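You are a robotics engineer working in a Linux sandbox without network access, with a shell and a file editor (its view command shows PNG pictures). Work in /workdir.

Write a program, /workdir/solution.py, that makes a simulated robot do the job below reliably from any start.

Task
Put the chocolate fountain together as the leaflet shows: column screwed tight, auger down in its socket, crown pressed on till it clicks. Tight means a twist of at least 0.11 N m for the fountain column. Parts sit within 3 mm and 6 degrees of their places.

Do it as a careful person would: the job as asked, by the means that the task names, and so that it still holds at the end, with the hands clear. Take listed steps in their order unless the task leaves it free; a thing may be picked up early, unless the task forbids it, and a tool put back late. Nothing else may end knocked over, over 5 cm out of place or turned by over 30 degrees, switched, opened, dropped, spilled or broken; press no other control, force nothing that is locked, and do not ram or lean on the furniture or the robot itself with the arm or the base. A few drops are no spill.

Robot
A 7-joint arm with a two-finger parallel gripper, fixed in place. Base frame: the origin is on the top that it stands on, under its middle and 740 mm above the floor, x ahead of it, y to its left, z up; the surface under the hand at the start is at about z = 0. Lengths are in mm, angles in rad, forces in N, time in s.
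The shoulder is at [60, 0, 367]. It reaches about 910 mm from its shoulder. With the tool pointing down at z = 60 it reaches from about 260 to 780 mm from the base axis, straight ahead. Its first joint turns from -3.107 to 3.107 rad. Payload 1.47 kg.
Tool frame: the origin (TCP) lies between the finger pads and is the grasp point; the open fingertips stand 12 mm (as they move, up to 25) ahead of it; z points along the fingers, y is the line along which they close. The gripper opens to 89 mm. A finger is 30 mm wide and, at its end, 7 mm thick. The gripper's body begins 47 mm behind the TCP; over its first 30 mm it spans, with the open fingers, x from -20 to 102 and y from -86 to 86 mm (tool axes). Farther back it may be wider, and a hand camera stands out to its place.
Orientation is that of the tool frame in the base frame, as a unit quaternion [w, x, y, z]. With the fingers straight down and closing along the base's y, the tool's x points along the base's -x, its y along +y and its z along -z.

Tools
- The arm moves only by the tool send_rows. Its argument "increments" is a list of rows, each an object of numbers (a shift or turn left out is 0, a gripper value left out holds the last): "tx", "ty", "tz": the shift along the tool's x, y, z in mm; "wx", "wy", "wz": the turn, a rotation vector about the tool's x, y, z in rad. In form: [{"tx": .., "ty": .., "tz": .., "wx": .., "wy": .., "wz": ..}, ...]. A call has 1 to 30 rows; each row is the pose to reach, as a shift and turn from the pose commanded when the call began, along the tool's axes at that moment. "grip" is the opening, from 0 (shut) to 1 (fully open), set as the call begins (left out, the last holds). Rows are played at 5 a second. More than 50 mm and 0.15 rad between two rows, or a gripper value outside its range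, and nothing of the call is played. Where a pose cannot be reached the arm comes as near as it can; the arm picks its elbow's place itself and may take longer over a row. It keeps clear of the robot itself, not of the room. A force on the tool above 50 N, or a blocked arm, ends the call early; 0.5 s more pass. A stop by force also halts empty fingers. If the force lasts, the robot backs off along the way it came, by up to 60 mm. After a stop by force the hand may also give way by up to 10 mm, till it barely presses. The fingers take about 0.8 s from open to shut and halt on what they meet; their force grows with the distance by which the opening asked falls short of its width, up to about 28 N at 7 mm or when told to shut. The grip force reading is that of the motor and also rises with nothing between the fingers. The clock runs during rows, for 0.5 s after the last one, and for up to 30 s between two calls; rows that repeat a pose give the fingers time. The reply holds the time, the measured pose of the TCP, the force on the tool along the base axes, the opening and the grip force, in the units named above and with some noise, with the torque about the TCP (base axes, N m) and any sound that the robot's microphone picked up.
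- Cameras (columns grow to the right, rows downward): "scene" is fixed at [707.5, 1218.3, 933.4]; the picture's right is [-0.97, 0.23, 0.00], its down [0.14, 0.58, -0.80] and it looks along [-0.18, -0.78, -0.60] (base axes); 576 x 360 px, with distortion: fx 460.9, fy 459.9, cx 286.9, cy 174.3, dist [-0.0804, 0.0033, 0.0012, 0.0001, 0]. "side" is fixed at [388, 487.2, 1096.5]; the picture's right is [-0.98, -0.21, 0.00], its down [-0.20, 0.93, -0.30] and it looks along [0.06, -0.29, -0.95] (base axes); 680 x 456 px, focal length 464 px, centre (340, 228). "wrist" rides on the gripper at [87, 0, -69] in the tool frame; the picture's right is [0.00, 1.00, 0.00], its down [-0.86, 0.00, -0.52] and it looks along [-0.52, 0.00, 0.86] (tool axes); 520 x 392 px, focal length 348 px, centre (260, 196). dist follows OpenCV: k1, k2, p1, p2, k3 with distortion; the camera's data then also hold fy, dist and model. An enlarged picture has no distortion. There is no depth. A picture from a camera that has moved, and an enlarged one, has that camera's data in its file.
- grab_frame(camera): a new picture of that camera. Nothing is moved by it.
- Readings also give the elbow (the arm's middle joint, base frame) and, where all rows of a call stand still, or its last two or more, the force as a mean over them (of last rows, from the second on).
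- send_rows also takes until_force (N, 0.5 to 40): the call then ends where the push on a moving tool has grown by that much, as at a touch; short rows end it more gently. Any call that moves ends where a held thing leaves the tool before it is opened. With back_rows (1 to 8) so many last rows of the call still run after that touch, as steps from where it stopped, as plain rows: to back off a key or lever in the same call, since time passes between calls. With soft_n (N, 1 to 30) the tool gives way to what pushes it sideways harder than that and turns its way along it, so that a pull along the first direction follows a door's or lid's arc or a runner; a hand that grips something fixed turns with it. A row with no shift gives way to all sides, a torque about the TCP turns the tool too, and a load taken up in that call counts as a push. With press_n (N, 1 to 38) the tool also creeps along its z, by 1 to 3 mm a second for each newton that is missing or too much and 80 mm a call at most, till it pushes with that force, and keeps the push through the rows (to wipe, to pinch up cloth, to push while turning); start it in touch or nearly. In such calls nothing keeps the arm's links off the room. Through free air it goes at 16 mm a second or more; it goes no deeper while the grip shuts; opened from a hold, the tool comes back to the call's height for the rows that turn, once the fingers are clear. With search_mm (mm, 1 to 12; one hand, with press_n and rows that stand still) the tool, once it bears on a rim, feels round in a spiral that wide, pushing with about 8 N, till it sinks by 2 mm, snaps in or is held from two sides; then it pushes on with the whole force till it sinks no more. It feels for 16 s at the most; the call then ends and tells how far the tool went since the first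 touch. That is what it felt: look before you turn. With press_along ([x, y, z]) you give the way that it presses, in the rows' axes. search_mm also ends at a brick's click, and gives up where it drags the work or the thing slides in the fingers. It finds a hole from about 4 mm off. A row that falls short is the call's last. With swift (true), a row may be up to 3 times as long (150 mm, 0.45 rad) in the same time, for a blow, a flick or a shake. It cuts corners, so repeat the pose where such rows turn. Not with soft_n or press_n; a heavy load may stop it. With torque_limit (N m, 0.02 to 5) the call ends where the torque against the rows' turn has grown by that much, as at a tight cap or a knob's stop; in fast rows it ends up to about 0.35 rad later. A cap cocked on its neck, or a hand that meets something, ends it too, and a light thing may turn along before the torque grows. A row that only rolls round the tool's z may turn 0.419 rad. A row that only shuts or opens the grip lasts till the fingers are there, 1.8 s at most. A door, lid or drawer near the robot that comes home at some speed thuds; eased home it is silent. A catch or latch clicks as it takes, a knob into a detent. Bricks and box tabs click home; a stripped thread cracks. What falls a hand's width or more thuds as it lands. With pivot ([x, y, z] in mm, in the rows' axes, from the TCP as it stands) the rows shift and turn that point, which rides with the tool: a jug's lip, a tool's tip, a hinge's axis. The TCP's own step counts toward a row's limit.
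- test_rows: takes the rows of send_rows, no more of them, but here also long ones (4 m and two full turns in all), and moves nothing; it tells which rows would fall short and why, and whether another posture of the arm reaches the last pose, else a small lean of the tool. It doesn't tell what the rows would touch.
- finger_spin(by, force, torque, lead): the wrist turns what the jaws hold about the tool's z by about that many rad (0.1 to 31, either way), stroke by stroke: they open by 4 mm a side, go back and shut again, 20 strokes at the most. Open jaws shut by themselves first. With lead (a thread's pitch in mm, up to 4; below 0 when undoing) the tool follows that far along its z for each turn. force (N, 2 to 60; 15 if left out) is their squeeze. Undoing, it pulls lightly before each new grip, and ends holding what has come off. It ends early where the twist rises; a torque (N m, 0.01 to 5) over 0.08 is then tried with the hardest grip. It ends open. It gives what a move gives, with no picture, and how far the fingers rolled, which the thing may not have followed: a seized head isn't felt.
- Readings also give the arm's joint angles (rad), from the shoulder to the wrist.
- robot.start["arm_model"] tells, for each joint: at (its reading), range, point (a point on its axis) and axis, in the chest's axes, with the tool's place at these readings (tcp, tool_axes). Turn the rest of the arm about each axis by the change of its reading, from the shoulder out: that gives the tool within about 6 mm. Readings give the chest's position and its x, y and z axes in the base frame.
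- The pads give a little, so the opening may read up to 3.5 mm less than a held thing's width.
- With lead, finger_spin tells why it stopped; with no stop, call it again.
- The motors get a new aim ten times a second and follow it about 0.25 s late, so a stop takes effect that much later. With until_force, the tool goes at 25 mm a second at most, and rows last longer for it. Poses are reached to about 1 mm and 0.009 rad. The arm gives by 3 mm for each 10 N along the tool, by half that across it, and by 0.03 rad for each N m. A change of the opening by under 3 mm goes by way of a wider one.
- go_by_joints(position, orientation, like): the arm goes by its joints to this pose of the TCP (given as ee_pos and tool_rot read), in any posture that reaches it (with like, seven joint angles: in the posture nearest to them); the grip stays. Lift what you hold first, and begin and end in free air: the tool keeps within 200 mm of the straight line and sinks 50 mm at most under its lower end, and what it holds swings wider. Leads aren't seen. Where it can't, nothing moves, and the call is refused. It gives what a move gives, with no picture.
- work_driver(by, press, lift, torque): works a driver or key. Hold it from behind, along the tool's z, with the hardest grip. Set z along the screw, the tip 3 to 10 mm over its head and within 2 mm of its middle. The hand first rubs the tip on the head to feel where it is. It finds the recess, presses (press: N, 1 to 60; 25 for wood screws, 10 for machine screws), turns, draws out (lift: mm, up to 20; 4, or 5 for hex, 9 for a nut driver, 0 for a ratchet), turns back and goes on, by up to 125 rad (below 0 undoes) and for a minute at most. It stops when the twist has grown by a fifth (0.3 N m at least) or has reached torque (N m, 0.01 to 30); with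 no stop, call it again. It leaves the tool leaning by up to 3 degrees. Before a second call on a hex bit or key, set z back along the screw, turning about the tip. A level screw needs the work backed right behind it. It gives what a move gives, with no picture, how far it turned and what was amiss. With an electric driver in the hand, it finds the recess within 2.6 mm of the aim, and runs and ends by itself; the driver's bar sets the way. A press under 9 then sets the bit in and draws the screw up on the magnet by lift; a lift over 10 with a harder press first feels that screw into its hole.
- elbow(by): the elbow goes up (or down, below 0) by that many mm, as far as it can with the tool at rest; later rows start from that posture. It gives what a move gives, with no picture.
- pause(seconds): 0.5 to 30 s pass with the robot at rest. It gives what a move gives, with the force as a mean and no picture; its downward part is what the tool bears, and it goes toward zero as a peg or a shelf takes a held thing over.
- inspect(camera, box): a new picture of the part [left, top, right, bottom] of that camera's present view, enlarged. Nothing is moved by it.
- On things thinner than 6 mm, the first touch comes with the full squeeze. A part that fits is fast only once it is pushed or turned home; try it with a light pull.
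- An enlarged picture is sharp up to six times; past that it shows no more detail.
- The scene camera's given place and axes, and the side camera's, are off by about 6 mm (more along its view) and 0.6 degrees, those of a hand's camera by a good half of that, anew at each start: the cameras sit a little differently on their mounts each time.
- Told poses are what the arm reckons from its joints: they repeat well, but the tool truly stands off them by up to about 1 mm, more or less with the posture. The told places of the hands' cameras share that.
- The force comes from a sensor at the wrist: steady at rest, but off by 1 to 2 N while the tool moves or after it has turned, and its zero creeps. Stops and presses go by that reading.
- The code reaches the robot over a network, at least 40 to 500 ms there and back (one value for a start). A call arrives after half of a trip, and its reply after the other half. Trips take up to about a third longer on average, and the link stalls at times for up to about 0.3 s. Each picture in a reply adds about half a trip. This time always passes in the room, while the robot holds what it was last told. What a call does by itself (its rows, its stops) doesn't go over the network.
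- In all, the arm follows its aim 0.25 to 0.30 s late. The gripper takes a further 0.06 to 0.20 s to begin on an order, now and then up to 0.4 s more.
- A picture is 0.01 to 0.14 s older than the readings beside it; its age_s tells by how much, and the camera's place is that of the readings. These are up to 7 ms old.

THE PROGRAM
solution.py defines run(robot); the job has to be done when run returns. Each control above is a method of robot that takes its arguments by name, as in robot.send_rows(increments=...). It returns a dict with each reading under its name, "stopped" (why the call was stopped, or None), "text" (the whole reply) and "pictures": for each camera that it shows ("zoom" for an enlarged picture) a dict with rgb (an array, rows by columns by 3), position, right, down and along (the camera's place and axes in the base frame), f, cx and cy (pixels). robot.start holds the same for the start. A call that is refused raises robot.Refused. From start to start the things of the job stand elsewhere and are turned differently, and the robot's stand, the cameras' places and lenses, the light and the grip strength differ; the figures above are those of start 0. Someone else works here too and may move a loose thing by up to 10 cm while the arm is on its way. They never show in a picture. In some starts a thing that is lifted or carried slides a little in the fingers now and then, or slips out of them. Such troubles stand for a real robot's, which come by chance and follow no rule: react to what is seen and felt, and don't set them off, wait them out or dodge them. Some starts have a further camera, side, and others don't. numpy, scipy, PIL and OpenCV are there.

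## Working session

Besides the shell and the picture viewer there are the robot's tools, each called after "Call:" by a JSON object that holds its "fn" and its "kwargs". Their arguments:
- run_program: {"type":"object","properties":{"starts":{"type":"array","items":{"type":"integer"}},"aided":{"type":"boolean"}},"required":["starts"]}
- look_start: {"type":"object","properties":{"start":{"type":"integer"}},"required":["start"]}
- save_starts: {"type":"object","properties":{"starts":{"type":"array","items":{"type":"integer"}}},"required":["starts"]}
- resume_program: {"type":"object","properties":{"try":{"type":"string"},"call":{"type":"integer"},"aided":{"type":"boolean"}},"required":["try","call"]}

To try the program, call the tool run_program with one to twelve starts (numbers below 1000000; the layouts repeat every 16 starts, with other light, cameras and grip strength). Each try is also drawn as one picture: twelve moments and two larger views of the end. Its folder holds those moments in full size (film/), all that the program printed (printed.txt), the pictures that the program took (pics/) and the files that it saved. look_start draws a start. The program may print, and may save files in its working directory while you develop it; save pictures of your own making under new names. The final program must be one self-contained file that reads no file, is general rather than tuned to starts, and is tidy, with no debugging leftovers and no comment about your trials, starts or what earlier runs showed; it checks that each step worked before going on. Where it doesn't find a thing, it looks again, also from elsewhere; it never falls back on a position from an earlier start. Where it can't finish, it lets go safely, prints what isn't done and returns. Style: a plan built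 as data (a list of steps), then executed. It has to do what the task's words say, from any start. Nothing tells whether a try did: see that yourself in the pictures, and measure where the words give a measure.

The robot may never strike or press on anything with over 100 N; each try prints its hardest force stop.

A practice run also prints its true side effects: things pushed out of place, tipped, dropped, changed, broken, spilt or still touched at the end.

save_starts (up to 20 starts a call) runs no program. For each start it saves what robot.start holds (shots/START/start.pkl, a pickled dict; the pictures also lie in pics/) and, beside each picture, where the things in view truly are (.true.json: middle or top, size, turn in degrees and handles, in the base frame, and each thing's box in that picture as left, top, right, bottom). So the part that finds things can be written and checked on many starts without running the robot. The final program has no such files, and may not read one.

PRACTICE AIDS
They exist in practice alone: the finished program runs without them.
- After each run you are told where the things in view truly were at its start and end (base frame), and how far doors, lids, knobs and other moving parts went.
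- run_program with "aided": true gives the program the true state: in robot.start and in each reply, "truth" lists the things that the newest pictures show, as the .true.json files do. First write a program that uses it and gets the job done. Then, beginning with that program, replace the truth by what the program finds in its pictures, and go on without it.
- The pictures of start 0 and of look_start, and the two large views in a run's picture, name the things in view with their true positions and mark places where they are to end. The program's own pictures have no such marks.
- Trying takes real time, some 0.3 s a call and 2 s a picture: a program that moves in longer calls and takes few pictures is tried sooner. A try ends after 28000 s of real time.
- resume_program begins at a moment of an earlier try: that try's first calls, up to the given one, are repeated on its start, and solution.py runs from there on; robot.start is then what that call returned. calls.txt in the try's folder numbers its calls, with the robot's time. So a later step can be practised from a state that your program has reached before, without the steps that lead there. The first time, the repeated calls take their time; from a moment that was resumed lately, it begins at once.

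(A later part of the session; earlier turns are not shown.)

```bash
cd /workdir && cat src/20_vision.py src/25_search.py
```

```text
# ---------------------------------------------------------------- seeing

Sight = namedtuple('Sight', 'score pose')


class View:
    """A picture, the pose of its camera, and what is known to stand in the way."""

    def __init__(self, rgb, camera, f, centre):
        self.rgb, self.camera, self.f, self.centre = rgb, camera, f, np.array(centre, float)
        self.size = np.array(rgb.shape[1::-1])
        self.free = np.ones(rgb.shape[:2], np.uint8)
        self.tint = 0.0
        self._gradient = self._responses = None

    @classmethod
    def of(cls, picture, mount=np.eye(4)):
        camera = np.eye(4)
        camera[:3] = np.c_[picture['right'], picture['down'], picture['along'], picture['position']]
        rgb, f, centre = np.asarray(picture['rgb']), picture['f'], (picture['cx'] - 0.5, picture['cy'] - 0.5)
        if np.any(picture.get('dist', 0)):
            lens, ideal = (np.array([[f, 0, centre[0]], [0, fy, centre[1]], [0, 0, 1]])
                           for fy in (picture.get('fy', f), f))
            rgb = cv2.undistort(rgb, lens, np.array(picture['dist'], float), None, ideal)
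        return cls(rgb, camera @ mount, f, centre)

    @property
    def eye(self):
        return self.camera[:3, 3]

    def project(self, points):
        p = local(self.camera, points)
        return self.centre + self.f * p[..., :2] / np.maximum(p[..., 2:], 1.0)

    def ray(self, pixels):
        xy = (np.asarray(pixels, float) - self.centre) / self.f
        return xy @ self.camera[:3, :2].T + self.camera[:3, 2]

    def at_height(self, pixels, z):
        ray = self.ray(pixels)
        return self.eye + ray * (z - self.eye[2]) / np.minimum(ray[..., 2:], -1e-3)

    def pixel_size(self, point):
        return max(local(self.camera, point)[2], 20.0) / self.f

    def cover(self, points):
        """Marks the convex body with these corners as standing before the camera."""
        cv2.fillConvexPoly(self.free, cv2.convexHull(np.clip(self.project(points), -3e4, 3e4).astype(np.int32)), 0)

    def shows(self, pixels):
        inside = np.all((pixels > 2) & (pixels < self.size - 3), axis=-1)
        index = np.clip(pixels + 0.5, 0, self.size - 1).astype(int)
        return inside & (self.free[index[..., 1], index[..., 0]] > 0)

    def reduced(self, factor):
        """The same view with pixels a whole number of times as large."""
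        factor = max(1, int(round(factor)))
        w, h = self.size // factor
        small = View(cv2.resize(self.rgb[:h * factor, :w * factor], (w, h), interpolation=cv2.INTER_AREA),
                     self.camera, self.f / factor, (self.centre + 0.5) / factor - 0.5)
        small.free = self.free[:h * factor:factor, :w * factor:factor].copy()
        return small

    def gradient(self):
        """The colours' slopes along columns and rows, in units of a faint edge."""
        if self._gradient is None:
            image = cv2.GaussianBlur(np.log(self.rgb.astype(np.float32) + 25), (0, 0), 0.9)
            image += self.tint * (image - image.mean(2, keepdims=True))
            gx, gy = cv2.Sobel(image, cv2.CV_32F, 1, 0) / 8, cv2.Sobel(image, cv2.CV_32F, 0, 1) / 8
            faint = 0.008 + 3 * float(np.percentile(norm(gx[::3, ::3], axis=2), 30))
            self._gradient = gx / faint, gy / faint
        return self._gradient

    def responses(self):
        """For eight directions of an edge, how clearly one runs through each pixel."""
        if self._responses is None:
            gx, gy = self.gradient()
            xx, xy, yy = (gx * gx).sum(2), (gx * gy).sum(2), (gy * gy).sum(2)
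            across = np.array([np.sqrt(np.abs(np.sin(a) ** 2 * xx - np.sin(2 * a) * xy + np.cos(a) ** 2 * yy))
                               for a in around(8) / 2], np.float32)
            clear = np.maximum(across - 1.5 * np.roll(across, 4, axis=0), 0)
            clear /= clear + 1 + 0.5 * cv2.dilate(across.max(0), np.ones((5, 5), np.uint8))
            self._responses = 2.5 * np.array([c - cv2.GaussianBlur(c, (0, 0), 5) for c in clear]) * self.free
        return self._responses

    def outline(self, shape, T, step, others=()):
        """The shape's visible edge points, their pixels, directions in the picture, and weights."""
        points, tangents, weights = shape.edges(local(T, self.eye), step)
        world = carry(T, points)
        seen = np.ones(len(points), bool)
        sight_line = unit(shape.middle(T) - self.eye)
        for other, place in others:
            if norm(np.cross(other.middle(place) - self.eye, sight_line)) < other.reach + shape.reach:
                seen &= ~other.hides(local(place, world), local(place, self.eye))
        pixels = self.project(world)
        along = unit(self.project(carry(T, points + 0.1 * tangents)) - pixels)
        return points[seen], pixels[seen], along[seen], weights[seen]

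    def slide(self, shape, T, span, others=()):
        """How well the outline matches at each shift of up to span pixels."""
        step = max(3 * self.pixel_size(shape.middle(T)), shape.reach / 14)
        _, pixels, along, weights = self.outline(shape, T, step, others)
        total = weights.sum() + 8
        near = np.all((pixels > -span) & (pixels < self.size - 1 + span), axis=1)
        if not near.any():
            return np.zeros((2 * span + 1,) * 2, np.float32)
        index = np.round(pixels[near]).astype(int)
        low, high = index.min(0) - span, index.max(0) + span + 1
        before, after = np.maximum(-low, 0), np.maximum(high - self.size, 0)
        patch = np.pad(self.responses()[:, max(low[1], 0):high[1], max(low[0], 0):high[0]],
                       ((0, 0), (before[1], after[1]), (before[0], after[0])))
        direction = np.round(np.arctan2(along[near, 1], along[near, 0]) * 8 / np.pi).astype(int) % 8
        index -= low + span
        windows = sliding_window_view(patch, (2 * span + 1,) * 2, axis=(1, 2))[direction, index[:, 1], index[:, 0]]
        return np.einsum('n,nij->ij', (weights[near] / total).astype(np.float32), windows)

    def edges_near(self, pixels, normals, span):
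        """Offsets and strengths of the four clearest edges along each normal."""
        offsets = np.arange(-span - 1, span + 2)
        grid = (pixels[:, None] + offsets[:, None] * normals[:, None]).astype(np.float32)
        gx, gy = (cv2.remap(g, grid, None, cv2.INTER_CUBIC) for g in self.gradient())
        nx, ny = normals[:, None, :1], normals[:, None, 1:]
        across, lengthwise = norm(gx * nx + gy * ny, axis=2), norm(gx * ny - gy * nx, axis=2)
        left, mid, right = across[:, :-2], across[:, 1:-1], across[:, 2:]
        clear = np.maximum(mid - 2 * lengthwise[:, 1:-1] - 0.3, 0) * ((mid >= left) & (mid > right))
        exact = offsets[1:-1] + np.clip(0.5 * (right - left) / (2 * mid - left - right + 1e-9), -0.5, 0.5)
        best = np.argsort(-clear, axis=1)[:, :4]
        clear = np.take_along_axis(clear, best, 1)
        return np.take_along_axis(exact, best, 1), clear / (clear + 0.6)


class Trace:
    """The edges of one view that lie near a shape's outline."""

    def __init__(self, view, shape, T, span_mm, others=()):
        self.view, self.scale = view, view.pixel_size(shape.middle(T))
        step = max(2 * self.scale, shape.reach / 50)
        points, pixels, along, weights = view.outline(shape, T, step, others)
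        shown = view.shows(pixels)
        self.points, self.pixels, self.weights = points[shown], pixels[shown], weights[shown]
        self.normals = along[shown, ::-1] * [1, -1]
        self.offsets = self.strengths = np.zeros((0, 4))
        if shown.any():
            self.offsets, self.strengths = view.edges_near(self.pixels, self.normals, int(span_mm / self.scale) + 2)

    def misses(self, world, blur):
        """For each point, how many pixels off its edge lies and how surely it has one."""
        moved = ((self.view.project(world) - self.pixels) * self.normals).sum(1)
        miss = self.offsets - moved[:, None]
        pull = self.strengths * np.exp(-0.5 * (miss / max(blur / self.scale, 0.7)) ** 2)
        total = pull.sum(1)
        return (pull * miss).sum(1) / (total + 1e-9), self.weights * total / (total + 0.25), pull.max(1, initial=0)

    def support(self, T):
        return self.weights @ self.misses(carry(T, self.points), 0.3)[2]


def refine(views, shape, T, others=(), blur=1.5, slack=(30, 30, 30, 0.5, 0.5, 0.5), expected=None):
    """Draws the pose T onto the pictures' edges.

    slack: how far the shape's middle may shift from the expected pose, and the shape turn,
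    along the base axes. The score is the share of the outline that the pictures bear out.
    """
    expected = T if expected is None else expected
    stiffness = np.diag(1 / np.square(slack))
    traces = []
    for blur in [b for b in (blur, blur / 2, blur / 4) if b > 0.3] + [0.2]:
        traces = [Trace(view, shape, T, 2.5 * blur, others) for view in views]
        for _ in range(5):
            middle = shape.middle(T)
            A = stiffness.copy()
            b = stiffness @ np.r_[shape.middle(expected) - middle, turn_of(expected @ inv(T))]
            if not shape.spin_period:
                A[3:, 3:] += 1e8 * np.outer(T[:3, 2], T[:3, 2])
            for trace in traces:
                world = carry(T, trace.points)
                miss, weight, _ = trace.misses(world, blur)
                p = local(trace.view.camera, world)
                slope = np.c_[trace.normals, -(trace.normals * p[:, :2]).sum(1) / p[:, 2]] * trace.view.f / p[:, 2:]
                slope = slope @ trace.view.camera[:3, :3].T
                J = np.c_[slope, np.cross(world - middle, slope)]
                weight = weight * 40 / (trace.weights.sum() + 40) / max(blur / trace.scale, 0.5) ** 2
                A += J.T @ (J * weight[:, None])
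                b += J.T @ (weight * miss)
            change = np.linalg.solve(A, b)
            T = shifted(turned(T, change[3:], middle), change[:3])
    return Sight(sum(t.support(T) for t in traces) / (sum(t.weights.sum() for t in traces) + 15), T)


def match(view, shape, guesses, span_mm, others=(), level=True, keep=4, **how):
    """The best fit that begins at one of the guessed poses, shifted by up to span_mm.

    level: the shift keeps the height, else the distance from the camera.
    """
    scale = view.pixel_size(shape.middle(guesses[0]))
    coarse = view.reduced(np.clip(shape.reach / 55, 0.6, 1.3) / scale)
    span = int(span_mm / coarse.pixel_size(shape.middle(guesses[0]))) + 1
    found = []
    for T in guesses:
        _, score, _, at = cv2.minMaxLoc(coarse.slide(shape, T, span, others))
        middle = shape.middle(T)
        pixel = coarse.project(middle) + at - span
        spot = (coarse.at_height(pixel, middle[2]) if level
                else coarse.eye + coarse.ray(pixel) * local(coarse.camera, middle)[2])
        found.append(Sight(score, shifted(T, spot - middle)))
    found.sort(key=lambda sight: -sight.score)
    return max((refine([view], shape, T, others, **how) for _, T in found[:keep]), key=lambda sight: sight.score)


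def calibrate(views, tools, fits, shape, mount):
    """The camera's mount and the shape's pose that agree with its fits in all the views.

    Also gives by how many mm the worst view is still off.
    """
    edges = []
    for view, T in zip(views, fits):
        trace = Trace(view, shape, T, 0.5)
        edges.append((trace, *trace.misses(carry(T, trace.points), 0.2)[:2]))

    def misses(x):
        camera, T = mount @ pose(x[:3], x[3:6]), fits[0] @ pose(x[6:9], (*x[9:], 0))
        for tool, (trace, miss, weight) in zip(tools, edges):
            trace.view.camera = tool @ camera
            moved = ((trace.view.project(carry(T, trace.points)) - trace.pixels) * trace.normals).sum(1)
            yield (moved - miss) * trace.scale * np.sqrt(weight / weight.sum())

    x = least_squares(lambda x: np.concatenate([*misses(x), x[:3] / 30, x[3:6] / 0.05]), np.zeros(11),
                      x_scale=[1] * 3 + [0.004] * 3 + [1] * 3 + [0.01] * 2).x
    return mount @ pose(x[:3], x[3:6]), fits[0] @ pose(x[6:9], (*x[9:], 0)), max(map(norm, misses(x)))


# ---------------------------------------------------------------- searching whole pictures

SEARCH_CELL = 80
ON_THE_BENCH = (30, 30, 0.1, 1e-3, 1e-3, 0.05)


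def find_board(views):
    """The red board's rough pose, with its y axis pointing away from the robot, or None."""
    cell = 10.0
    xs, ys = np.arange(-400, 1400, cell), np.arange(-1100, 1100, cell)
    grid = np.dstack([*np.meshgrid(xs, ys), np.full((len(ys), len(xs)), BOARD_TOP)])
    red = np.zeros(grid.shape[:2], np.float32)
    for view in views:
        redness = np.log(cv2.blur(view.rgb, (3, 3)) + 8.0).astype(np.float32) @ np.float32([1, -2, 1])
        mask = np.clip((redness - np.median(redness) - 0.3) / 0.25, 0, 1)
        red = np.maximum(red, cv2.remap(mask, view.project(grid).astype(np.float32), None, cv2.INTER_LINEAR))
    offsets = np.dstack(np.meshgrid(*[np.arange(-45, 46) * cell] * 2))
    best = Sight(0.3, None)
    for angle in np.radians(np.arange(0, 180, 1.5)):
        beyond = (np.abs(offsets @ pose(turn=angle * Z)[:2, :2]) - BOARD_HALF).max(2)
        inside = np.clip(0.5 - beyond / cell, 0, 1)
        border = np.clip(5.5 - beyond / cell, 0, 1) - inside
        kernel = inside / inside.sum() - 0.5 * border / border.sum()
        _, score, _, (column, row) = cv2.minMaxLoc(cv2.filter2D(red, -1, kernel, borderType=cv2.BORDER_CONSTANT))
        if score > best.score:
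            best = Sight(score, pose((xs[column], ys[row], 0), angle * Z))
    if best.pose is not None and local(best.pose, np.zeros(3))[1] > 0:
        return best.pose @ pose(turn=np.pi * Z)
    return best.pose


def find_leaflet(views, board):
    """The pose of the leaflet that stands behind the board, or None."""
    shape, sights = SHAPES['leaflet'], []
    for x in range(-420, 421, 120):
        T = board @ pose((x, 190, 0))
        view = max(views, key=lambda view: view.shows(view.project(carry(T, shape.fins))).sum())
        guesses = [T @ pose(turn=angle * Z) for angle in np.radians(np.arange(-8, 9))]
        sight = match(view, shape, guesses, 70, keep=2, slack=ON_THE_BENCH, blur=3)
        sights.append(Sight(view.slide(shape, sight.pose, 0).item(), sight.pose))
    best = max(sights, key=lambda sight: sight.score)
    return best.pose if best.score > 0.08 else None


def attitudes(shape, T, tilts, fineness=1.0):
    """The pose T with the shape's axis tipped every way by these degrees, about its middle."""
    step = 7.0 / fineness / shape.reach
    spins = around(int(shape.spin_period * shape.radius * fineness / 7) + 1) * shape.spin_period / (2 * np.pi)
    return [turned(T @ pose(turn=spin * Z), tilt * T[:3, :3] @ heading(way), shape.middle(T))
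            for tilt in np.radians(tilts) for way in around(int(2 * np.pi * np.sin(tilt) / step) + 1)
            for spin in spins]


def resting(shape, T, floor):
    """The pose T, raised or lowered till the shape touches that height."""
    r, h = shape.hull.T
    return shifted(T, (floor - np.min(T[2, 3] + h * T[2, 2] - r * norm(T[:2, 2]))) * Z)


def unexplained(view, factor, room, name, top):
    """A reduced view that shows the bench up to that height, less the known things but the named one."""
    view = view.reduced(factor)
    view.tint, before = 1.5, view.free
    view.free = np.ones_like(before)
    bench = carry(room.board, corners(*np.linspace(20 - TABLE_HALF, TABLE_HALF - 20, 12).T, (0, top)))
    view.cover(bench[local(view.camera, bench)[:, 2] > 50])
    view.free = before * (1 - view.free)
    for shape, T in room.others(name):
        view.cover(part_balls(shape, T)[:, :3])
    view.cover(corners(*np.transpose(STAND)))
    view.cover(carry(room.leaflet, SHAPES['leaflet'].fins.reshape(-1, 3)))
    for edge in SHAPES['board'].fins:
        view.cover(carry(room.board, (edge[:, None] + corners((-4, 4), (-4, 4), (-BOARD_TOP, 0))).reshape(-1, 3)))
    return view


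def search(views, name, tilts, spots, room):
    """Where around the spots the part may rest at one of the tilts, the likeliest places first."""
    shape, found = room.shapes[name], []
    turns = attitudes(shape, pose(), tilts, 0.7)
    top = 2 * shape.middle(resting(shape, turns[0], 0))[2]
    fine, coarse = ([unexplained(view, factor, room, name, top * (top > 60)) for view in views]
                    for factor in (1, 1 + (shape.reach > 80)))
    for spot in spots:
        probes = spot + corners(*[(-SEARCH_CELL, 0, SEARCH_CELL)] * 2, (0, top))
        shown = [view.shows(view.project(probes)).mean() - degrees_between(view.eye - spot, Z) / 200 for view in views]
        for index in [i for i in np.argsort(shown)[-2:] if shown[i] > max(max(shown) - 0.25, 0)]:
            view = coarse[index]
            for T in turns:
                T = resting(shape, shifted(T, spot), room.ground(spot))
                middle = shape.middle(T)
                span = int(0.65 * SEARCH_CELL / view.pixel_size(middle)) + 1
                _, score, _, at = cv2.minMaxLoc(view.slide(shape, T, span))
                T = shifted(T, view.at_height(view.project(middle) + at - span, middle[2]) - middle)
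                found.append((score, T, index))
    found.sort(key=lambda item: -item[0])
    places, sights = [], []
    for _, T, index in found:
        middle = shape.middle(T)
        if len(sights) < 12 and all(norm(middle - place) > 15 for place in places) and not room.taken(middle, name):
            places.append(middle)
            how = dict(slack=(30, 30, 3, 0.2, 0.2, 0.5), expected=T)
            T = match(fine[index], shape, attitudes(shape, T, PARTS[name].tilts), 10, keep=2, **how).pose
            score, T = refine(fine, shape, T, blur=3, **how)
            shown = sum(view.shows(view.outline(shape, T, 5)[1]).mean() for view in fine)
            sights.append(Sight(score * min(shown, 1) ** 0.5, T))
    return sorted(sights, key=lambda sight: -sight.score)
```

```bash
cd /workdir && cat src/30_arm.py src/40_eyes.py
```

```text
# ---------------------------------------------------------------- the arm and the room

FULL_GAP = 89.0
CAMERA_MOUNT = frame((86.7, 0, -69.4), (-0.517, 0, 0.856), Y)
STAND = (-125, -133, -50), (143, 218, 102)


def tip_reach(gap):
    """How far the fingertips stand ahead of the TCP at this opening."""
    return np.sqrt(55 ** 2 - (gap / 2 - 9) ** 2) - 30


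def fingers_shape(gap):
    """The edges of the fingertips that the hand camera sees against the room, in the tool frame."""
    tip, y = tip_reach(gap) - 0.5, gap / 2 + 0.4
    one = np.array([[(-12, y, tip), (12, y, tip)], [(-15.5, y, tip - 4), (-15.5, y, tip - 28)],
                    [(15.5, y + 6.7, tip - 3), (15.5, y + 6.7, tip - 15)], [(14.5, y + 1, tip), (14.5, y + 5.7, tip)]])
    return drawing(np.r_[one, one * [1, -1, 1]], 30, 2)


def finger_balls(gap):
    tip, y = tip_reach(gap), gap / 2
    one = [(x, y + 3.2, tip - back, 3.2) for x in (-12.5, -4, 4, 12.5) for back in (3.5, 14, 30)]
    one += [(x, y + 7, tip - back, 5) for x in (-4, 4) for back in (15, 30)]
    return np.r_[one, np.array(one) * [1, -1, 1, 1]]


def palm_balls(gap):
    """Balls (x, y, z, radius) that fill the hand behind its fingers, camera included."""
    tip, y = tip_reach(gap), gap / 2
    one = [(-6, y + 10, tip - 48, 8), (6, y + 10, tip - 48, 8), (0, y + 26, tip - 62, 11),
           (0, 40 + 0.8 * y, -45 - y / 2, 12), (0, 20, -88, 30), (0, 10, -125, 35), (-45, 5, -93, 15),
           (-45, 5, -110, 15), (93, 8, -82, 17), (62, 3, -103, 11)]
    one += [(x, side, -60, 14) for x in (-10, 10) for side in (6, 21, 36)]
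    return np.r_[one, np.array(one) * [1, -1, 1, 1]]


def part_balls(shape, T):
    outline = np.concatenate([np.linspace(a, b, int(norm(b - a) / 35) + 1, endpoint=False)
                              for a, b in zip(shape.hull, shape.hull[1:])] + [shape.hull[-1:]])
    points = carry(T, [r * heading(angle) + h * Z for r, h in outline for angle in around(6 + int(r / 6))])
    return np.c_[points, np.full(len(points), 2.0)]


def box_distance(points, low, high):
    beyond = np.maximum(low - points, points - high)
    return norm(np.maximum(beyond, 0), axis=-1) + np.minimum(beyond.max(-1), 0)


class Room:
    """What the arm has to keep clear of. The bench and its shelf are laid out from the red board."""

    def __init__(self, board):
        self.board = board
        self.leaflet = None
        self.shapes, self.parts, self.built = dict(SHAPES), {}, ['base']
        self.unknown_below = 280.0

    def ground(self, points):
        return BOARD_TOP * np.all(np.abs(local(self.board, points)[..., :2]) < BOARD_HALF, axis=-1)

    def others(self, *names):
        return [(self.shapes[name], T) for name, T in self.parts.items() if name not in names]

    def seat(self, name):
        return self.parts['base'] @ pose(PARTS[name].seat * Z)

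    def build(self, name):
        """Counts the part as one with the base from now on."""
        self.parts.pop(name, None)
        self.built.append(name)
        self.shapes['base'] = assembled(self.built)

    def taken(self, point, name):
        """Whether that point is off the bench, or something other than the named part stands there."""
        return np.any(np.abs(local(self.board, point)[:2]) > TABLE_HALF) or any(shape.distance(T, point) < 3 or norm(shape.middle(T) - point) < 30
                   for shape, T in self.others(name, 'holder'))

    def spots(self, cell):
        """A grid over the bare bench within the arm's reach."""
        grid = carry(self.board, corners(*[np.arange(cell / 2 - half, half, cell) for half in TABLE_HALF], [0]))
        bare = box_distance(grid + 20 * Z, *STAND) > -20
        if self.leaflet is not None:
            bare &= self.leaflet_distance(grid + 30 * Z) > -20
        return grid[bare & (norm(grid, axis=1) < 1000)]

    def leaflet_distance(self, points):
        p = local(self.leaflet, points)
        box = box_distance(p, (-LEAFLET_HALF_WIDTH, 0, 0), (LEAFLET_HALF_WIDTH, LEAFLET_DEPTH, LEAFLET_HEIGHT))
        return np.maximum(box, p @ unit(np.array([0, -LEAFLET_HEIGHT, LEAFLET_LEAN]))) - 3

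    def distance(self, points, skip=()):
        b = local(self.board, points)
        board = box_distance(b, (*-BOARD_HALF, 0), (*BOARD_HALF, BOARD_TOP))
        shelf = np.hypot(np.maximum(170 - b[..., 1], 0), np.maximum(515 - b[..., 2], 0))
        posts = np.hypot(np.abs(b[..., 0]) - 585, b[..., 1] - 385) - 40
        stand = box_distance(points, *STAND)
        pole = norm(points[..., :2] - (-85, 160), axis=-1) - 30
        gaps = [points[..., 2] - self.unknown_below, 450 - b[..., 1], board, shelf, posts, stand, pole]
        if self.leaflet is not None:
            gaps.append(self.leaflet_distance(points))
        gaps = np.min(gaps, axis=0)
        low = points[..., 2] < 400
        for shape, T in self.others(*skip):
            gaps[low] = np.minimum(gaps[low], shape.distance(T, points[low]))
        return gaps


class Kinematics:
    """The arm's model; every method takes many postures at once."""

    ROLLS = [0, 2, 4, 6]

    def __init__(self, start):
        model, chest = start['arm_model'], np.array(start['chest position'])
        self.at, self.limits = np.array(model['at']), np.array(model['range']).T
        self.points, self.axes = chest + model['point'], unit(np.array(model['axis']))
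        self.tool = frame(chest + model['tcp'], self.axes[6], model['tool_axes'][0])
        self.cross = np.array([np.cross(np.eye(3), axis) for axis in self.axes])
        p, a = self.points, self.axes
        balls = [(2, p[1] + share * (p[2] - p[1]), 72) for share in (0.35, 0.7)] + [(2, p[3], 85)]
        balls += [(4, p[4] - back * a[4], 62) for back in (300, 230, 160)]
        balls += [(4, p[4] - back * a[4] + side * a[5], 52) for back, side in ((140, -50), (70, -62), (0, -50), (0, 5))]
        balls += [(5, p[6] - back * a[6], 42) for back in (15, 55, 95)]
        self.ball_links, self.ball_centres, self.ball_radii = map(np.array, zip(*balls))

    def links(self, q):
        change = (np.atleast_2d(q) - self.at)[..., None, None]
        T = np.zeros((len(change), 7, 4, 4))
        T[..., :3, :3] = np.eye(3) + np.sin(change) * self.cross + (1 - np.cos(change)) * (self.cross @ self.cross)
        T[..., :3, 3] = self.points - (T[..., :3, :3] @ self.points[..., None])[..., 0]
        T[..., 3, 3] = 1
        for joint in range(1, 7):
            T[:, joint] = T[:, joint - 1] @ T[:, joint]
        return T

    def tcp(self, q):
        return self.links(q)[:, 6] @ self.tool

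    def seeds(self, targets):
        """Plain elbow-up postures that face the targets."""
        wrist = targets[:, :3, 3] - 250 * targets[:, :3, 2] - self.points[0]
        q = np.tile([0.0, 0.2, 0, 1.9, 0, 1.0, 0], (len(targets), 1))
        q[:, 0] = np.arctan2(wrist[:, 1], wrist[:, 0])
        R = self.tcp(q)[:, :3, :3].transpose(0, 2, 1) @ targets[:, :3, :3]
        q[:, 6] = np.arctan2(R[:, 1, 0] - R[:, 0, 1], R[:, 0, 0] + R[:, 1, 1])
        return q

    def solve(self, targets, q=None):
        """Postures for the targets, and which of them arrive. Given postures are carried on from."""
        fresh = q is None
        q = self.seeds(targets) if fresh else np.array(q)
        rounds = 30 if fresh else 9
        low, high = self.limits
        for i in range(rounds):
            links = self.links(q)
            tcp = links[:, 6] @ self.tool
            miss = np.c_[(targets[:, :3, 3] - tcp[:, :3, 3]) / 300, turn_of(targets @ inv(tcp))]
            axes = (links[..., :3, :3] @ self.axes[..., None])[..., 0]
            points = (links[..., :3, :3] @ self.points[..., None])[..., 0] + links[..., :3, 3]
            Jt = np.concatenate([np.cross(axes, tcp[:, None, :3, 3] - points) / 300, axes], 2)
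            J = Jt.transpose(0, 2, 1)
            wish = np.zeros_like(q)
            if fresh and i < rounds - 5:
                wish = 0.8 * (np.clip(q, low + 0.5, high - 0.5) - q) - q * [0, 0, 0.12, 0, 0.04, 0, 0]
            rest = miss[..., None] - J @ wish[..., None]
            step = wish + (Jt @ np.linalg.solve(J @ Jt + 2e-3 * np.eye(6), rest))[..., 0]
            q += step / np.maximum(1, np.abs(step).max(1, keepdims=True) / 0.4)
            if fresh:
                q[:, self.ROLLS] = (q[:, self.ROLLS] + np.pi) % (2 * np.pi) - np.pi
        nimble = np.linalg.eigvalsh(J @ Jt)[:, 0] > 0.07 ** 2
        return q, nimble & (norm(miss, axis=1) < 4e-3) & np.all((q > low + 0.1) & (q < high - 0.1), axis=1)

    def strain(self, q):
        """How awkward the postures are."""
        low, high = self.limits
        return (2 * np.abs(np.clip(q, low + 0.5, high - 0.5) - q).sum(1) + 0.3 * np.abs(q[:, 2])
                + 0.2 * np.abs(q[:, 4]) + 2 * np.maximum(1.0 - q[:, 3], 0))

    def clearance(self, q, room, hand, skip=()):
        """The least gap between the room and the arm with the balls hand at its tool."""
        links = self.links(q)
        own, tcp = links[:, self.ball_links], links[:, 6] @ self.tool
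        arm = (own[..., :3, :3] @ self.ball_centres[..., None])[..., 0] + own[..., :3, 3]
        tool = hand[:, :3] @ tcp[:, :3, :3].transpose(0, 2, 1) + tcp[:, None, :3, 3]
        centres, radii = np.concatenate([arm, tool], 1), np.r_[self.ball_radii + 8, hand[:, 3]]
        gaps = (room.distance(centres, skip) - radii).min(1)
        outer, outer_radii = centres[:, 6:], radii[6:]
        trunk = norm(outer - np.clip(outer, self.points[0] - 300 * Z, self.points[0]), axis=2) - 85
        upper_arm = (norm(outer[:, :, None] - arm[:, None, :2], axis=3)).min(2) - 60
        return np.minimum(gaps, (np.minimum(trunk, upper_arm) - outer_radii).min(1))


Route = namedtuple('Route', 'cost index joints')


class Arm:
    """Moves the robot, and keeps its latest readings and what it holds."""

    def __init__(self, robot):
        self.robot, self.reading = robot, robot.start
        self.model = Kinematics(robot.start)
        self.room = None
        self.held, self.in_hand = None, None
        self.sounds = []

    def call(self, control, **arguments):
        try:
            reply = getattr(self.robot, control)(**arguments)
        except self.robot.Refused as refusal:
            raise Trouble(f'{control} was refused: {refusal}') from None
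        if 'ee_pos' in reply:
            self.reading = reply
        if reply.get('heard'):
            self.sounds.append(str(reply['heard']))
        return reply

    @property
    def tcp(self):
        w, x, y, z = self.reading['tool_rot']
        return pose(self.reading['ee_pos'], Rotation.from_quat([x, y, z, w]).as_rotvec())

    @property
    def joints(self):
        return np.array(self.reading['joint angles'])

    @property
    def gap(self):
        return self.reading['finger_gap']

    def rest(self):
        """Waits a moment and gives the mean force on the tool."""
        reply = self.call('pause', seconds=0.5)
        return np.array(reply.get('mean force', reply['wrist_force']))

    def hand_balls(self):
        balls = [finger_balls(self.gap), palm_balls(self.gap)]
        if self.held:
            balls.append(part_balls(SHAPES[self.held], self.in_hand))
        return np.concatenate(balls)

    def set_gap(self, gap, rows=2):
        return self.call('send_rows', increments=[{'tz': 0.0}] * rows, grip=float(np.clip(gap / FULL_GAP, 0, 1)))

    def line(self, target, step=20.0, **options):
        """Goes straight to the pose. Tells whether the move ran to its end."""
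        change = inv(self.tcp) @ target
        shift, turn = change[:3, 3], turn_of(change)
        count = int(np.clip(np.ceil(max(norm(shift) / step, norm(turn) / 0.08)), 1, 30))
        rows = [dict(zip(('tx', 'ty', 'tz', 'wx', 'wy', 'wz'), (np.r_[shift, turn] * (i + 1) / count).tolist()))
                for i in range(count)]
        return not self.call('send_rows', increments=rows, **options)['stopped']

    def settle(self, target, within=0.25):
        """Goes to a pose in free air and takes out what is left over."""
        for _ in range(3):
            change = inv(self.tcp) @ target
            if norm(change[:3, 3]) < within and norm(turn_of(change)) < within / 80:
                break
            if not self.line(target):
                raise Trouble(f'the arm was stopped: {self.reading["stopped"]}')

    def routes(self, paths, hand, margin, costs=0.0, skip=(), here=False):
        """Ranks those paths (rows of tool poses) that the arm can follow with margin to spare.

        here: the arm keeps its present posture, else it may take up any at a path's beginning.
        """
        paths = np.asarray(paths)
        if not len(paths):
            return []
        index = np.arange(len(paths))
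        first, ok = self.model.solve(paths[:, 0], np.tile(self.joints, (len(paths), 1)) if here else None)
        q, gaps, strain = first, np.full(len(paths), np.inf), np.zeros(len(paths))
        for key in range(paths.shape[1]):
            if key:
                q, ok = self.model.solve(paths[index, key], q)
            if ok.any():
                index, q = index[ok], q[ok]
                gaps[index] = np.minimum(gaps[index], self.model.clearance(q, self.room, hand, skip))
                strain[index] = np.maximum(strain[index], self.model.strain(q))
                ok = gaps[index] > margin
            if not ok.any():
                return []
            index, q = index[ok], q[ok]
        costs = costs + strain + 6 / np.clip(gaps - margin + 4, 4, 40) + 0.04 * np.abs(first - self.joints).max(1)
        return [Route(costs[i], i, first[i]) for i in index[np.argsort(costs[index])]]

    def back_out(self):
        """If the arm is close to something, goes straight to where it has more room."""
        hand, tcp = self.hand_balls(), self.tcp
        now = self.model.clearance(self.joints, self.room, hand)[0]
        if now > 15:
            return
        front = -self.room.board[:3, 1]
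        ways = unit(np.array([Z, -tcp[:3, 2], front, front + 0.4 * Z, Z - unit(tcp[:3, 3] * [1, 1, 0])]))
        q, open_way, gaps = np.tile(self.joints, (len(ways), 1)), np.ones(len(ways), bool), now
        best = now + 3, None
        for far in np.arange(15, 200, 15):
            targets = np.array([shifted(tcp, far * way) for way in ways])
            q, ok = self.model.solve(targets, q)
            before, gaps = gaps, self.model.clearance(q, self.room, hand)
            open_way &= ok & (gaps > np.maximum(now, before) - 1.5)
            worth = np.where(open_way, np.minimum(gaps, 35) - 0.03 * far, -np.inf)
            if worth.max() > best[0]:
                best = worth.max(), targets[worth.argmax()]
        if best[1] is not None:
            self.line(best[1], step=10)

    def way_to(self, goal):
        """Postures that lead to the goal through free air, or None."""
        ends, hand = np.array([self.joints, goal]), self.hand_balls()
        poses = self.model.tcp(ends)
        stops, seeds = [], []
        for T, q in zip(poses, ends):
            inward = (unit(T[:3, 3] * [1, 1, 0]) * 450 - T[:3, 3]) * [1, 1, 0]
            for up, pull, forward in product((50, 130, 240, 340), (0, 0.5), (0, 120)):
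                stops.append(shifted(T, up * Z + pull * inward - forward * self.room.board[:3, 1]))
                seeds.append(q)
        stops = np.array(stops)
        near, near_ok = self.model.solve(stops, self.model.solve(stops, seeds)[0])
        bearings = np.linspace(*np.arctan2(poses[:, 1, 3], poses[:, 0, 3]), 3)
        high, high_ok = self.model.solve(np.array([frame(400 * heading(b) + 520 * Z, -Z, heading(b + roll))
                                                   for b in bearings for roll in (-1.3, 0, 1.3)]))
        nodes = np.r_[ends, near[near_ok], high[high_ok]]
        gaps = self.model.clearance(nodes, self.room, hand)
        nodes = nodes[np.r_[True, True, gaps[2:] > 18]]

        def free(a, b):
            q = np.linspace(nodes[a], nodes[b], int(np.abs(nodes[a] - nodes[b]).max() / 0.035) + 4)
            tcp = self.model.tcp(q)
            from_ends = norm(tcp[:, None, :3, 3] - poses[:, :3, 3], axis=2)
            needed = np.minimum(25, (gaps[:2] - 3 + 0.1 * from_ends).min(1))
            if self.held:
                tilt = np.arccos(np.clip((tcp @ self.in_hand)[:, 2, 2], -1, 1))
                if tilt.max() > max(tilt[0], tilt[-1]) + 0.6:
                    return False
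            return np.all(self.model.clearance(q, self.room, hand) > needed)

        length = np.abs((nodes[:, None] - nodes) * [1, 1.5, 1, 1, 0.6, 0.6, 0.4]).max(2) + 0.3
        ways, offers = {0: []}, [(length[0, b] + length[b, 1], length[0, b], 0, b) for b in range(1, len(nodes))]
        while offers and 1 not in ways:
            offers.sort(reverse=True)
            _, gone, a, b = offers.pop()
            if b not in ways and free(a, b):
                ways[b] = ways[a] + [nodes[b]]
                offers += [(gone + length[b, c] + length[c, 1], gone + length[b, c], b, c)
                           for c in range(len(nodes)) if c not in ways]
        return ways.get(1)

    def travel(self, routes):
        """Goes to the beginning of the best route to which there is a way, and gives its index."""
        self.back_out()
        for route in routes[:8]:
            way = self.way_to(route.joints)
            if way is not None and all(self.swing(q) for q in way):
                return route.index
        raise Trouble('there is no free way for the arm')

    def swing(self, goal):
        """Goes by the joints, in pieces short enough for the arm to take the direct way."""
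        q = np.linspace(self.joints, goal, 13)
        poses = self.model.tcp(q)
        p = poses[:, :3, 3]
        if norm(p - np.linspace(p[0], p[-1], 13), axis=1).max() > 130 or p[:, 2].min() < min(p[0, 2], p[-1, 2]) - 30:
            return self.swing(q[6]) and self.swing(goal)
        x, y, z, w = Rotation.from_matrix(poses[-1, :3, :3]).as_quat().tolist()
        try:
            reply = self.call('go_by_joints', position=p[-1].tolist(), orientation=[w, x, y, z], like=goal.tolist())
        except Trouble:
            return False
        if reply['stopped']:
            raise Trouble(f'the arm was stopped: {reply["stopped"]}')
        return True


# ---------------------------------------------------------------- looking with the hand camera

class Eyes:
    """Takes pictures, and keeps the room's record of where the parts are."""

    def __init__(self, arm):
        self.arm, self.mount = arm, CAMERA_MOUNT
        self.lens = View.of(arm.robot.start['pictures']['wrist'])

    @property
    def room(self):
        return self.arm.room

    def snap(self, points=None):
        """A picture of the hand camera, enlarged so far as it still holds the given points."""
        self.arm.rest()
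        tcp, gap = self.arm.tcp, self.arm.gap
        if points is None:
            picture = self.arm.call('grab_frame', camera='wrist')['pictures']['wrist']
        else:
            self.lens.camera = tcp @ self.mount
            pixels = np.clip(self.lens.project(points), 30, self.lens.size - 30)
            spread = self.lens.project(points)
            low = np.clip(np.minimum(spread.min(0), pixels.mean(0) - 30), 0, None)
            high = np.minimum(np.maximum(spread.max(0), pixels.mean(0) + 30), self.lens.size)
            picture = self.arm.call('inspect', camera='wrist', box=[int(v) for v in (*low, *high)])['pictures']['zoom']
        view = View.of(picture)
        view.camera = tcp @ self.mount
        tip = tip_reach(gap)
        for side in (1, -1):
            for half_width, inner, outer, front, back in ((17, -0.7, 7.5, -1, 42), (10, 5, 13, 7, 42),
                                                          (15, 0, 32, 40, 62)):
                view.cover(carry(tcp, corners((-half_width, half_width), side * (gap / 2 + np.array([inner, outer])),
                                              (tip - front, tip - back))))
        return view

    def face(self, point, distance, slant=30.0, bearing=None, target=None):
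        """Brings the camera to look at the point from about that distance, slant (degrees) and bearing.

        With target, a part's name, no other part may stand in the line of sight.
        """
        poses, costs = [], []
        for far, tip, azimuth in product((1, 1.3, 1.7, 2.2), (4, 18, 32, 46, 58), around(12)):
            back = np.cos(np.radians(tip)) * Z + np.sin(np.radians(tip)) * heading(azimuth)
            eye = point + far * distance * back
            cost = 1.5 * (far - 1) + abs(tip - slant) / 25
            if bearing is not None:
                cost += 1.5 * (1 - np.cos(azimuth - bearing))
            if target:
                probes = point + min(SHAPES[target].radius, 50) * np.array([heading(a) for a in around(6)])
                cost += sum(6 * shape.hides(local(T, probes), local(T, eye)).mean()
                            for shape, T in self.room.others(target) if norm(T[:2, 3] - point[:2]) > 30)
            camera = frame(eye, -back, heading(azimuth + np.pi / 2))
            for roll in around(6):
                poses.append([camera @ pose(turn=roll * Z) @ pose(turn=-0.08 * X) @ inv(self.mount)])
                costs.append(cost + 1.5 * max(0.0, poses[-1][0][2, 2] + 0.8))
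        self.arm.travel(self.arm.routes(poses, self.arm.hand_balls(), 28, np.array(costs)))
```

```bash
cd /workdir && cat dev/build.sh dev/rbuild.sh dev/lib.py dev/fake.py dev/x_common.py dev/x_survey.py dev/x_b.py dev/t7.py
```

```text
#!/bin/bash
cd /workdir; cat src/[0-8]*.py "$@" > solution.py
#!/bin/bash
cd /workdir; dev/build.sh dev/x_common.py "$@"; python3 - <<'F'
import pickle
st=pickle.load(open('/workdir/shots/14/start.pkl','rb'))
s=open('/workdir/solution.py').read().replace("def run(robot):\n","def run(robot):\n    robot.start.setdefault('arm_model',%r)\n"%st['arm_model'])
open('/workdir/solution.py','w').write(s)
F
import sys,glob,pickle,json,time,os
os.environ['OPENBLAS_NUM_THREADS']='1'
sys.path[:0]=['/workdir','/workdir/dev']
for _f in sorted(glob.glob('/workdir/src/[0-8]*.py')): exec(compile(open(_f).read(),_f,'exec'))
from mont import mont
np.set_printoptions(suppress=True,linewidth=170,precision=2)
NAMES={'fountain base':'base','fountain column':'column','fountain auger':'auger','large fountain tier':'large tier','medium fountain tier':'medium tier','small fountain tier':'small tier','fountain crown':'crown','auger guide':'guide','red work board':'board','chocolate fountain leaflet':'leaflet'}
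def truth(s):
    th={}
    for f in glob.glob(f'/workdir/shots/{s%16}/pics/*.true.json'):
        for t in json.load(open(f))['things']: th[NAMES[t['name']]]=t
    return th
def true_board(s):
    T=truth(s)
    if 'board' in T: t=T['board'];return pose(np.r_[t['centre'][:2],0],np.radians(t['yaw'])*Z)
    t=T['auger'];return pose(np.r_[t['centre'][:2],0],np.radians(t['yaw'])*Z)@pose([165,-75,0])
def draw(view,items,txt='',step=None):
    im=(255*(view.rgb[...,::-1]/255.)**0.75).astype(np.uint8).copy()
    im[view.free==0,0]=np.minimum(im[view.free==0,0].astype(int)+50,255)
    for sh,T in items:
        px=view.outline(sh,T,step or 5*view.pixel_size(sh.middle(T)))[1]
        for p in px: cv2.circle(im,tuple(int(x) for x in np.clip(np.round(p*16),-1e5,1e5)),14,(0,255,0),-1,cv2.LINE_AA,4)
    cv2.putText(im,txt,(3,18),0,0.6,(0,255,255),2)
    return im
def load(f,key='views'):
    d=pickle.load(open('/workdir/runs/'+f,'rb'));vs=[]
    for x in (d[key] if isinstance(d,dict) else d):
        v=View.__new__(View);v.tint=0;v.__dict__.update(x);vs.append(v)
    return d,vs
from lib import *
class Fake:
    class Refused(Exception):pass
    def __init__(s,n):
        s.start=pickle.load(open(f'/workdir/shots/{n}/start.pkl','rb'));s.k=Kinematics(s.start);s.q=np.array(s.start['joint angles']);s.gap=89.;s.width=0;s.calls=0
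        s.start.update(s.reply())
    def reply(s):
        T=s.k.tcp(s.q)[0];x,y,z,w=Rotation.from_matrix(T[:3,:3]).as_quat();s.calls+=1
        return {'ee_pos':T[:3,3].tolist(),'tool_rot':[w,x,y,z],'joint angles':s.q.tolist(),'finger_gap':s.gap,'stopped':None,'wrist_force':[0,0,0],'mean force':[0,0,0],'truth':[],'text':''}
    def go_by_joints(s,position,orientation,like): s.q=np.array(like);return s.reply()
    def pause(s,seconds): return s.reply()
    def grab_frame(s,camera): return s.reply()
    def send_rows(s,increments,grip=None,**k):
        if grip is not None:s.gap=max(grip*89,s.width if grip==0 else 0)
        T0=s.k.tcp(s.q)[0]
        for r in increments:
            T=T0@pose([r.get(a,0) for a in('tx','ty','tz')],[r.get(a,0) for a in('wx','wy','wz')])
            q,ok=s.k.solve(T[None],s.q[None]);s.q=q[0]
        return s.reply()
def why(arm,paths,hand,skip=()):
    paths=np.array(paths);q=None
    for k in range(paths.shape[1]):
        q,ok=arm.model.solve(paths[:,k],q);g=arm.model.clearance(q,arm.room,hand,skip)
        print(k,' '.join('%3d'%x if o else '  -' for x,o in zip(g,ok)))
    return q

np.set_printoptions(suppress=True,linewidth=170,precision=2)
SKIP={'text','pictures','truth','chest position','chest axes','elbow','joint angles','tool_rot','arm_model'}
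def show(tag,r):
    print(tag,{k:v for k,v in r.items() if k not in SKIP and v is not None})
def down(p,a=np.pi/2): return frame(p,-Z,heading(a))
def setup(robot,board):
    arm=Arm(robot);eyes=Eyes.__new__(Eyes);eyes.arm=arm;eyes.mount=CAMERA_MOUNT
    arm.room=Room(board);arm.room.unknown_below=0
    return arm,eyes
def run(robot):
    import pickle,time
    arm=Arm(robot);eyes=Eyes(arm);t=time.time()
    room=arm.room=Room(find_board([View.of(p) for k,p in robot.start['pictures'].items() if k=='scene']))
    views=[];tools=[]
    for x,y in [(-280,-130),(-280,110),(0,200),(280,150),(280,-130),(0,-170)]:
        try: eyes.face(carry(arm.room.board,(x,y,0)),480,slant=0)
        except Trouble as e: print(x,y,e);continue
        views.append(eyes.snap());tools.append(arm.tcp)
    room.board=refine([v.reduced(2) for v in views],SHAPES['board'],find_board(views),blur=10,slack=(30,30,.1,1e-3,1e-3,.05)).pose
    G=room.board@pose((-300,180,0));sh=SHAPES['leaflet']
    pts=carry(G,sh.fins.reshape(-1,3))
    v=max(views,key=lambda v:v.shows(v.project(pts)).sum())
    room.leaflet=match(v,sh,[G@pose(turn=np.radians(a)*Z) for a in np.arange(-6,6.1,1)],70,slack=(30,30,.1,1e-3,1e-3,.05),blur=3).pose
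    global TINT,MULTI
    TINT=1;MULTI=0
    T=room.parts['base']=search(views,'base',(0,),room.spots(80),room)[0].pose
    room.unknown_below=212
    sh=SHAPES['base'];b0=np.arctan2(T[1,3],T[0,3]);cv=[];ct=[];fits=[];sc=[]
    for d,sl,b in [(380,32,0),(220,32,2.0),(220,58,2.6),(220,4,0),(220,32,-2),(240,58,-1.2)]:
        eyes.face(on_axis(T,75),d,sl,b0+b)
        v=eyes.snap(carry(T,corners((-105,105),(-105,105),(60,100))))
        s=match(v,sh,attitudes(sh,T,(0,5)),20);sc.append((round(s.score,2),int(norm(v.eye-on_axis(T,75))),int(degrees_between(arm.tcp[:3,2],-Z))))
        cv.append(v);ct.append(arm.tcp);fits.append(s.pose);v._gradient=None
    pickle.dump(dict(board=arm.room.board,views=[v.__dict__|{'_gradient':None,'_responses':None} for v in views],tools=tools,cv=[v.__dict__ for v in cv],ct=ct,fits=fits),open('survey.pkl','wb'))
    m,T,off=calibrate(cv,ct,fits,sh,CAMERA_MOUNT)
    print(str(sc).replace('np.float64',''),(m[:3,3]-CAMERA_MOUNT[:3,3]).round(1),sh.middle(T).round(1),round(degrees_between(T[:3,2],Z),1),round(off,2))
def tr(robot,*ns):
    r=robot.grab_frame(camera='wrist')
    print([(t['name'],t['centre'],t['yaw'],t['tilt'],t['foot_top_z']) for t in r['truth'] if any(n in t['name'] for n in ns)])
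def grasp(lean,d,h,width,spin):
    s=1 if lean>=0 else -1;a=np.radians(lean);u=heading(spin)
    return frame(h*Z-s*d*u,np.sin(a)*u-np.cos(a)*Z,-np.sin(a)*Z-np.cos(a)*u)@pose((-15*s,0,-tip_reach(width)))
def run(robot):
    arm,eyes=setup(robot,pose((500,-255,0),np.pi*Z))
    P=arm.room.parts
    P.update({'base':pose((500,-230,10)),'column':pose((500,-230,76)),'auger':pose((665,-330,10)),'holder':pose((665,-330,10)),'large tier':pose((801,-233,10)),'medium tier':pose((194,-310,10)),'small tier':pose((330,-185,10)),'guide':pose((215,-180,10))})
    ax=np.array([0,np.sin(.3),np.cos(.3)]);P.update({'auger':pose((500,-230,70)),'large tier':pose((500,-230,118)),'small tier':pose((500,-230,189)),'medium tier':pose((275,-287,10)),'crown':frame((649,-98,20)-15*ax,ax)})
    arm.room.leaflet=pose((790,-415,0),np.pi*Z);arm.line(shifted(arm.tcp,70*Z))
    for name,g,seat,top in [('crown',(0,15,13,54),229,270),('guide',(0,15,14,25),252,270)]:
        w=g[3];hand=np.r_[finger_balls(w+18),palm_balls(w+18)]
        Gs=[P[name]@grasp(*g,s) for s in around(24)]
        paths=[[G@pose((0,0,-70)),G,shifted(G,70*Z)] for G in Gs]
        arm.set_gap(w+18)
        i=arm.travel(arm.routes(paths,hand,2,skip=(name,)))
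        arm.settle(paths[i][0]);tr(robot,'xx')
        arm.line(paths[i][1],step=5,until_force=5);arm.settle(paths[i][1]);f0=arm.rest()
        r=arm.set_gap(0,4);print(name,'grip',r['finger_gap'],r['mean force'])
        arm.in_hand=inv(arm.tcp)@P.pop(name);arm.held=name
        arm.line(paths[i][2]);print('weight',arm.rest()-f0,arm.gap)
        robot.grab_frame(camera='wrist')
        Ts=[pose((500,-230,seat),s*Z)@inv(arm.in_hand) for s in around(24)]
        paths=[[shifted(T,(top+20-seat)*k*Z) for k in (1,.66,.33,0)]+[T@pose((0,0,-80))] for T in Ts]
        i=arm.travel(arm.routes(paths,hand,1.5));arm.settle(paths[i][0]);tr(robot,name.split()[0])
        arm.line(shifted(Ts[i],-5*Z),step=4,until_force=5);show('down',arm.reading);print('left',arm.tcp[:3,3]-Ts[i][:3,3],arm.rest())
        if name=='crown':
            tr(robot,'crown')
            for j in range(12):
                r=arm.call('send_rows',increments=[{'tz':1.0}]*3);print(r['ee_pos'][2],r['mean force'][2],[l for l in r['text'].split('\n') if l.split(':')[0] not in ('time_s','ee_pos','tool_rot','wrist_force','mean force','moment','finger_gap','finger_force','joint angles','elbow','chest position','chest axes') and 'allow' not in l],len(r))
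                if 'click' in r['text']: show('c',r);tr(robot,'crown')
                if r['mean force'][2]>30: break
        tr(robot,name.split()[0])
        show('open',arm.set_gap(w+16,3));arm.held=None;P[name]=pose((500,-230,seat))
        arm.line(paths[i][-1]);tr(robot,name.split()[0])
from lib import *
ims=[]
for f in sorted(glob.glob('/workdir/runs/0[02][056]*/survey.pkl'))[int(sys.argv[1])::2]:
    s=int(f.split('start')[1].split('/')[0]);d,vs=load(f[14:]);tb=true_board(s);t=time.time();Tr=truth(s)
    m=calibrate(load(f[14:],'cv')[1],d['ct'],d['fits'],SHAPES['base'],CAMERA_MOUNT)[0] if 'cv' in d else CAMERA_MOUNT
    m=inv(refine([View(np.mean([v.rgb for v in vs],0),m,vs[0].f,vs[0].centre)],fingers_shape(89),pose(),blur=4,slack=(5,5,5,1e-4,1e-4,1e-4)).pose)@m
    for v in vs: v.camera=v.camera@inv(CAMERA_MOUNT)@m
    r=refine([v.reduced(2) for v in vs],SHAPES['board'],find_board(vs),blur=10,slack=(30,30,.1,1e-3,1e-3,.05))
    room=Room(r.pose)
    room.leaflet=find_leaflet(vs,room.board)
    out=[];room.parts['auger']=room.parts['holder']=room.board@pose((-165,75,10))
    for n in ['base','large tier','medium tier','small tier','crown','guide','column']:
        c=search(vs,n,(0,4) if n=='column' else (0,),room.spots(80),room)
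        if n=='column' and Tr[n]['tilt']>45: out.append(f'[{c[0].score:.2f}]');c=search(vs,n,(95,),room.spots(80),room)
        tc=np.array(Tr['auger' if n=='holder' else n]['centre'])
        ok=[norm(SHAPES[n].middle(x.pose)[:2]-tc[:2])<14 for x in c]
        out.append(f"{n[:3]} {max([x.score for x,o in zip(c,ok) if o],default=0):.2f}/{max([x.score for x,o in zip(c,ok) if not o],default=0):.2f}"+('' if ok[0] else '!!'))
        if n=='column' and (not ok[0] or c[0].score<.42):
            pr=tc+corners((-40,40),(-40,40),(-20,20) if tc[2]<50 else (-80,80))
            v=max(vs,key=lambda v:v.shows(v.project(pr)).mean()-degrees_between(v.eye-tc,Z)/200);ims.append(draw(v,[(SHAPES[n],x.pose) for x in c[:3]],str(s)))
        if ok[0]: room.parts[n]=c[0].pose
    print(s,local(room.board,room.leaflet[:3,3])[:2].round(),round(max(v.slide(SHAPES['leaflet'],room.leaflet,0).item() for v in vs),2),' '.join(out),round(time.time()-t,1))

ims+=[vs[0].rgb*0]*6;cv2.imwrite('/workdir/v/a.png',np.vstack([np.hstack(ims[:3]),np.hstack(ims[3:6])]))
```

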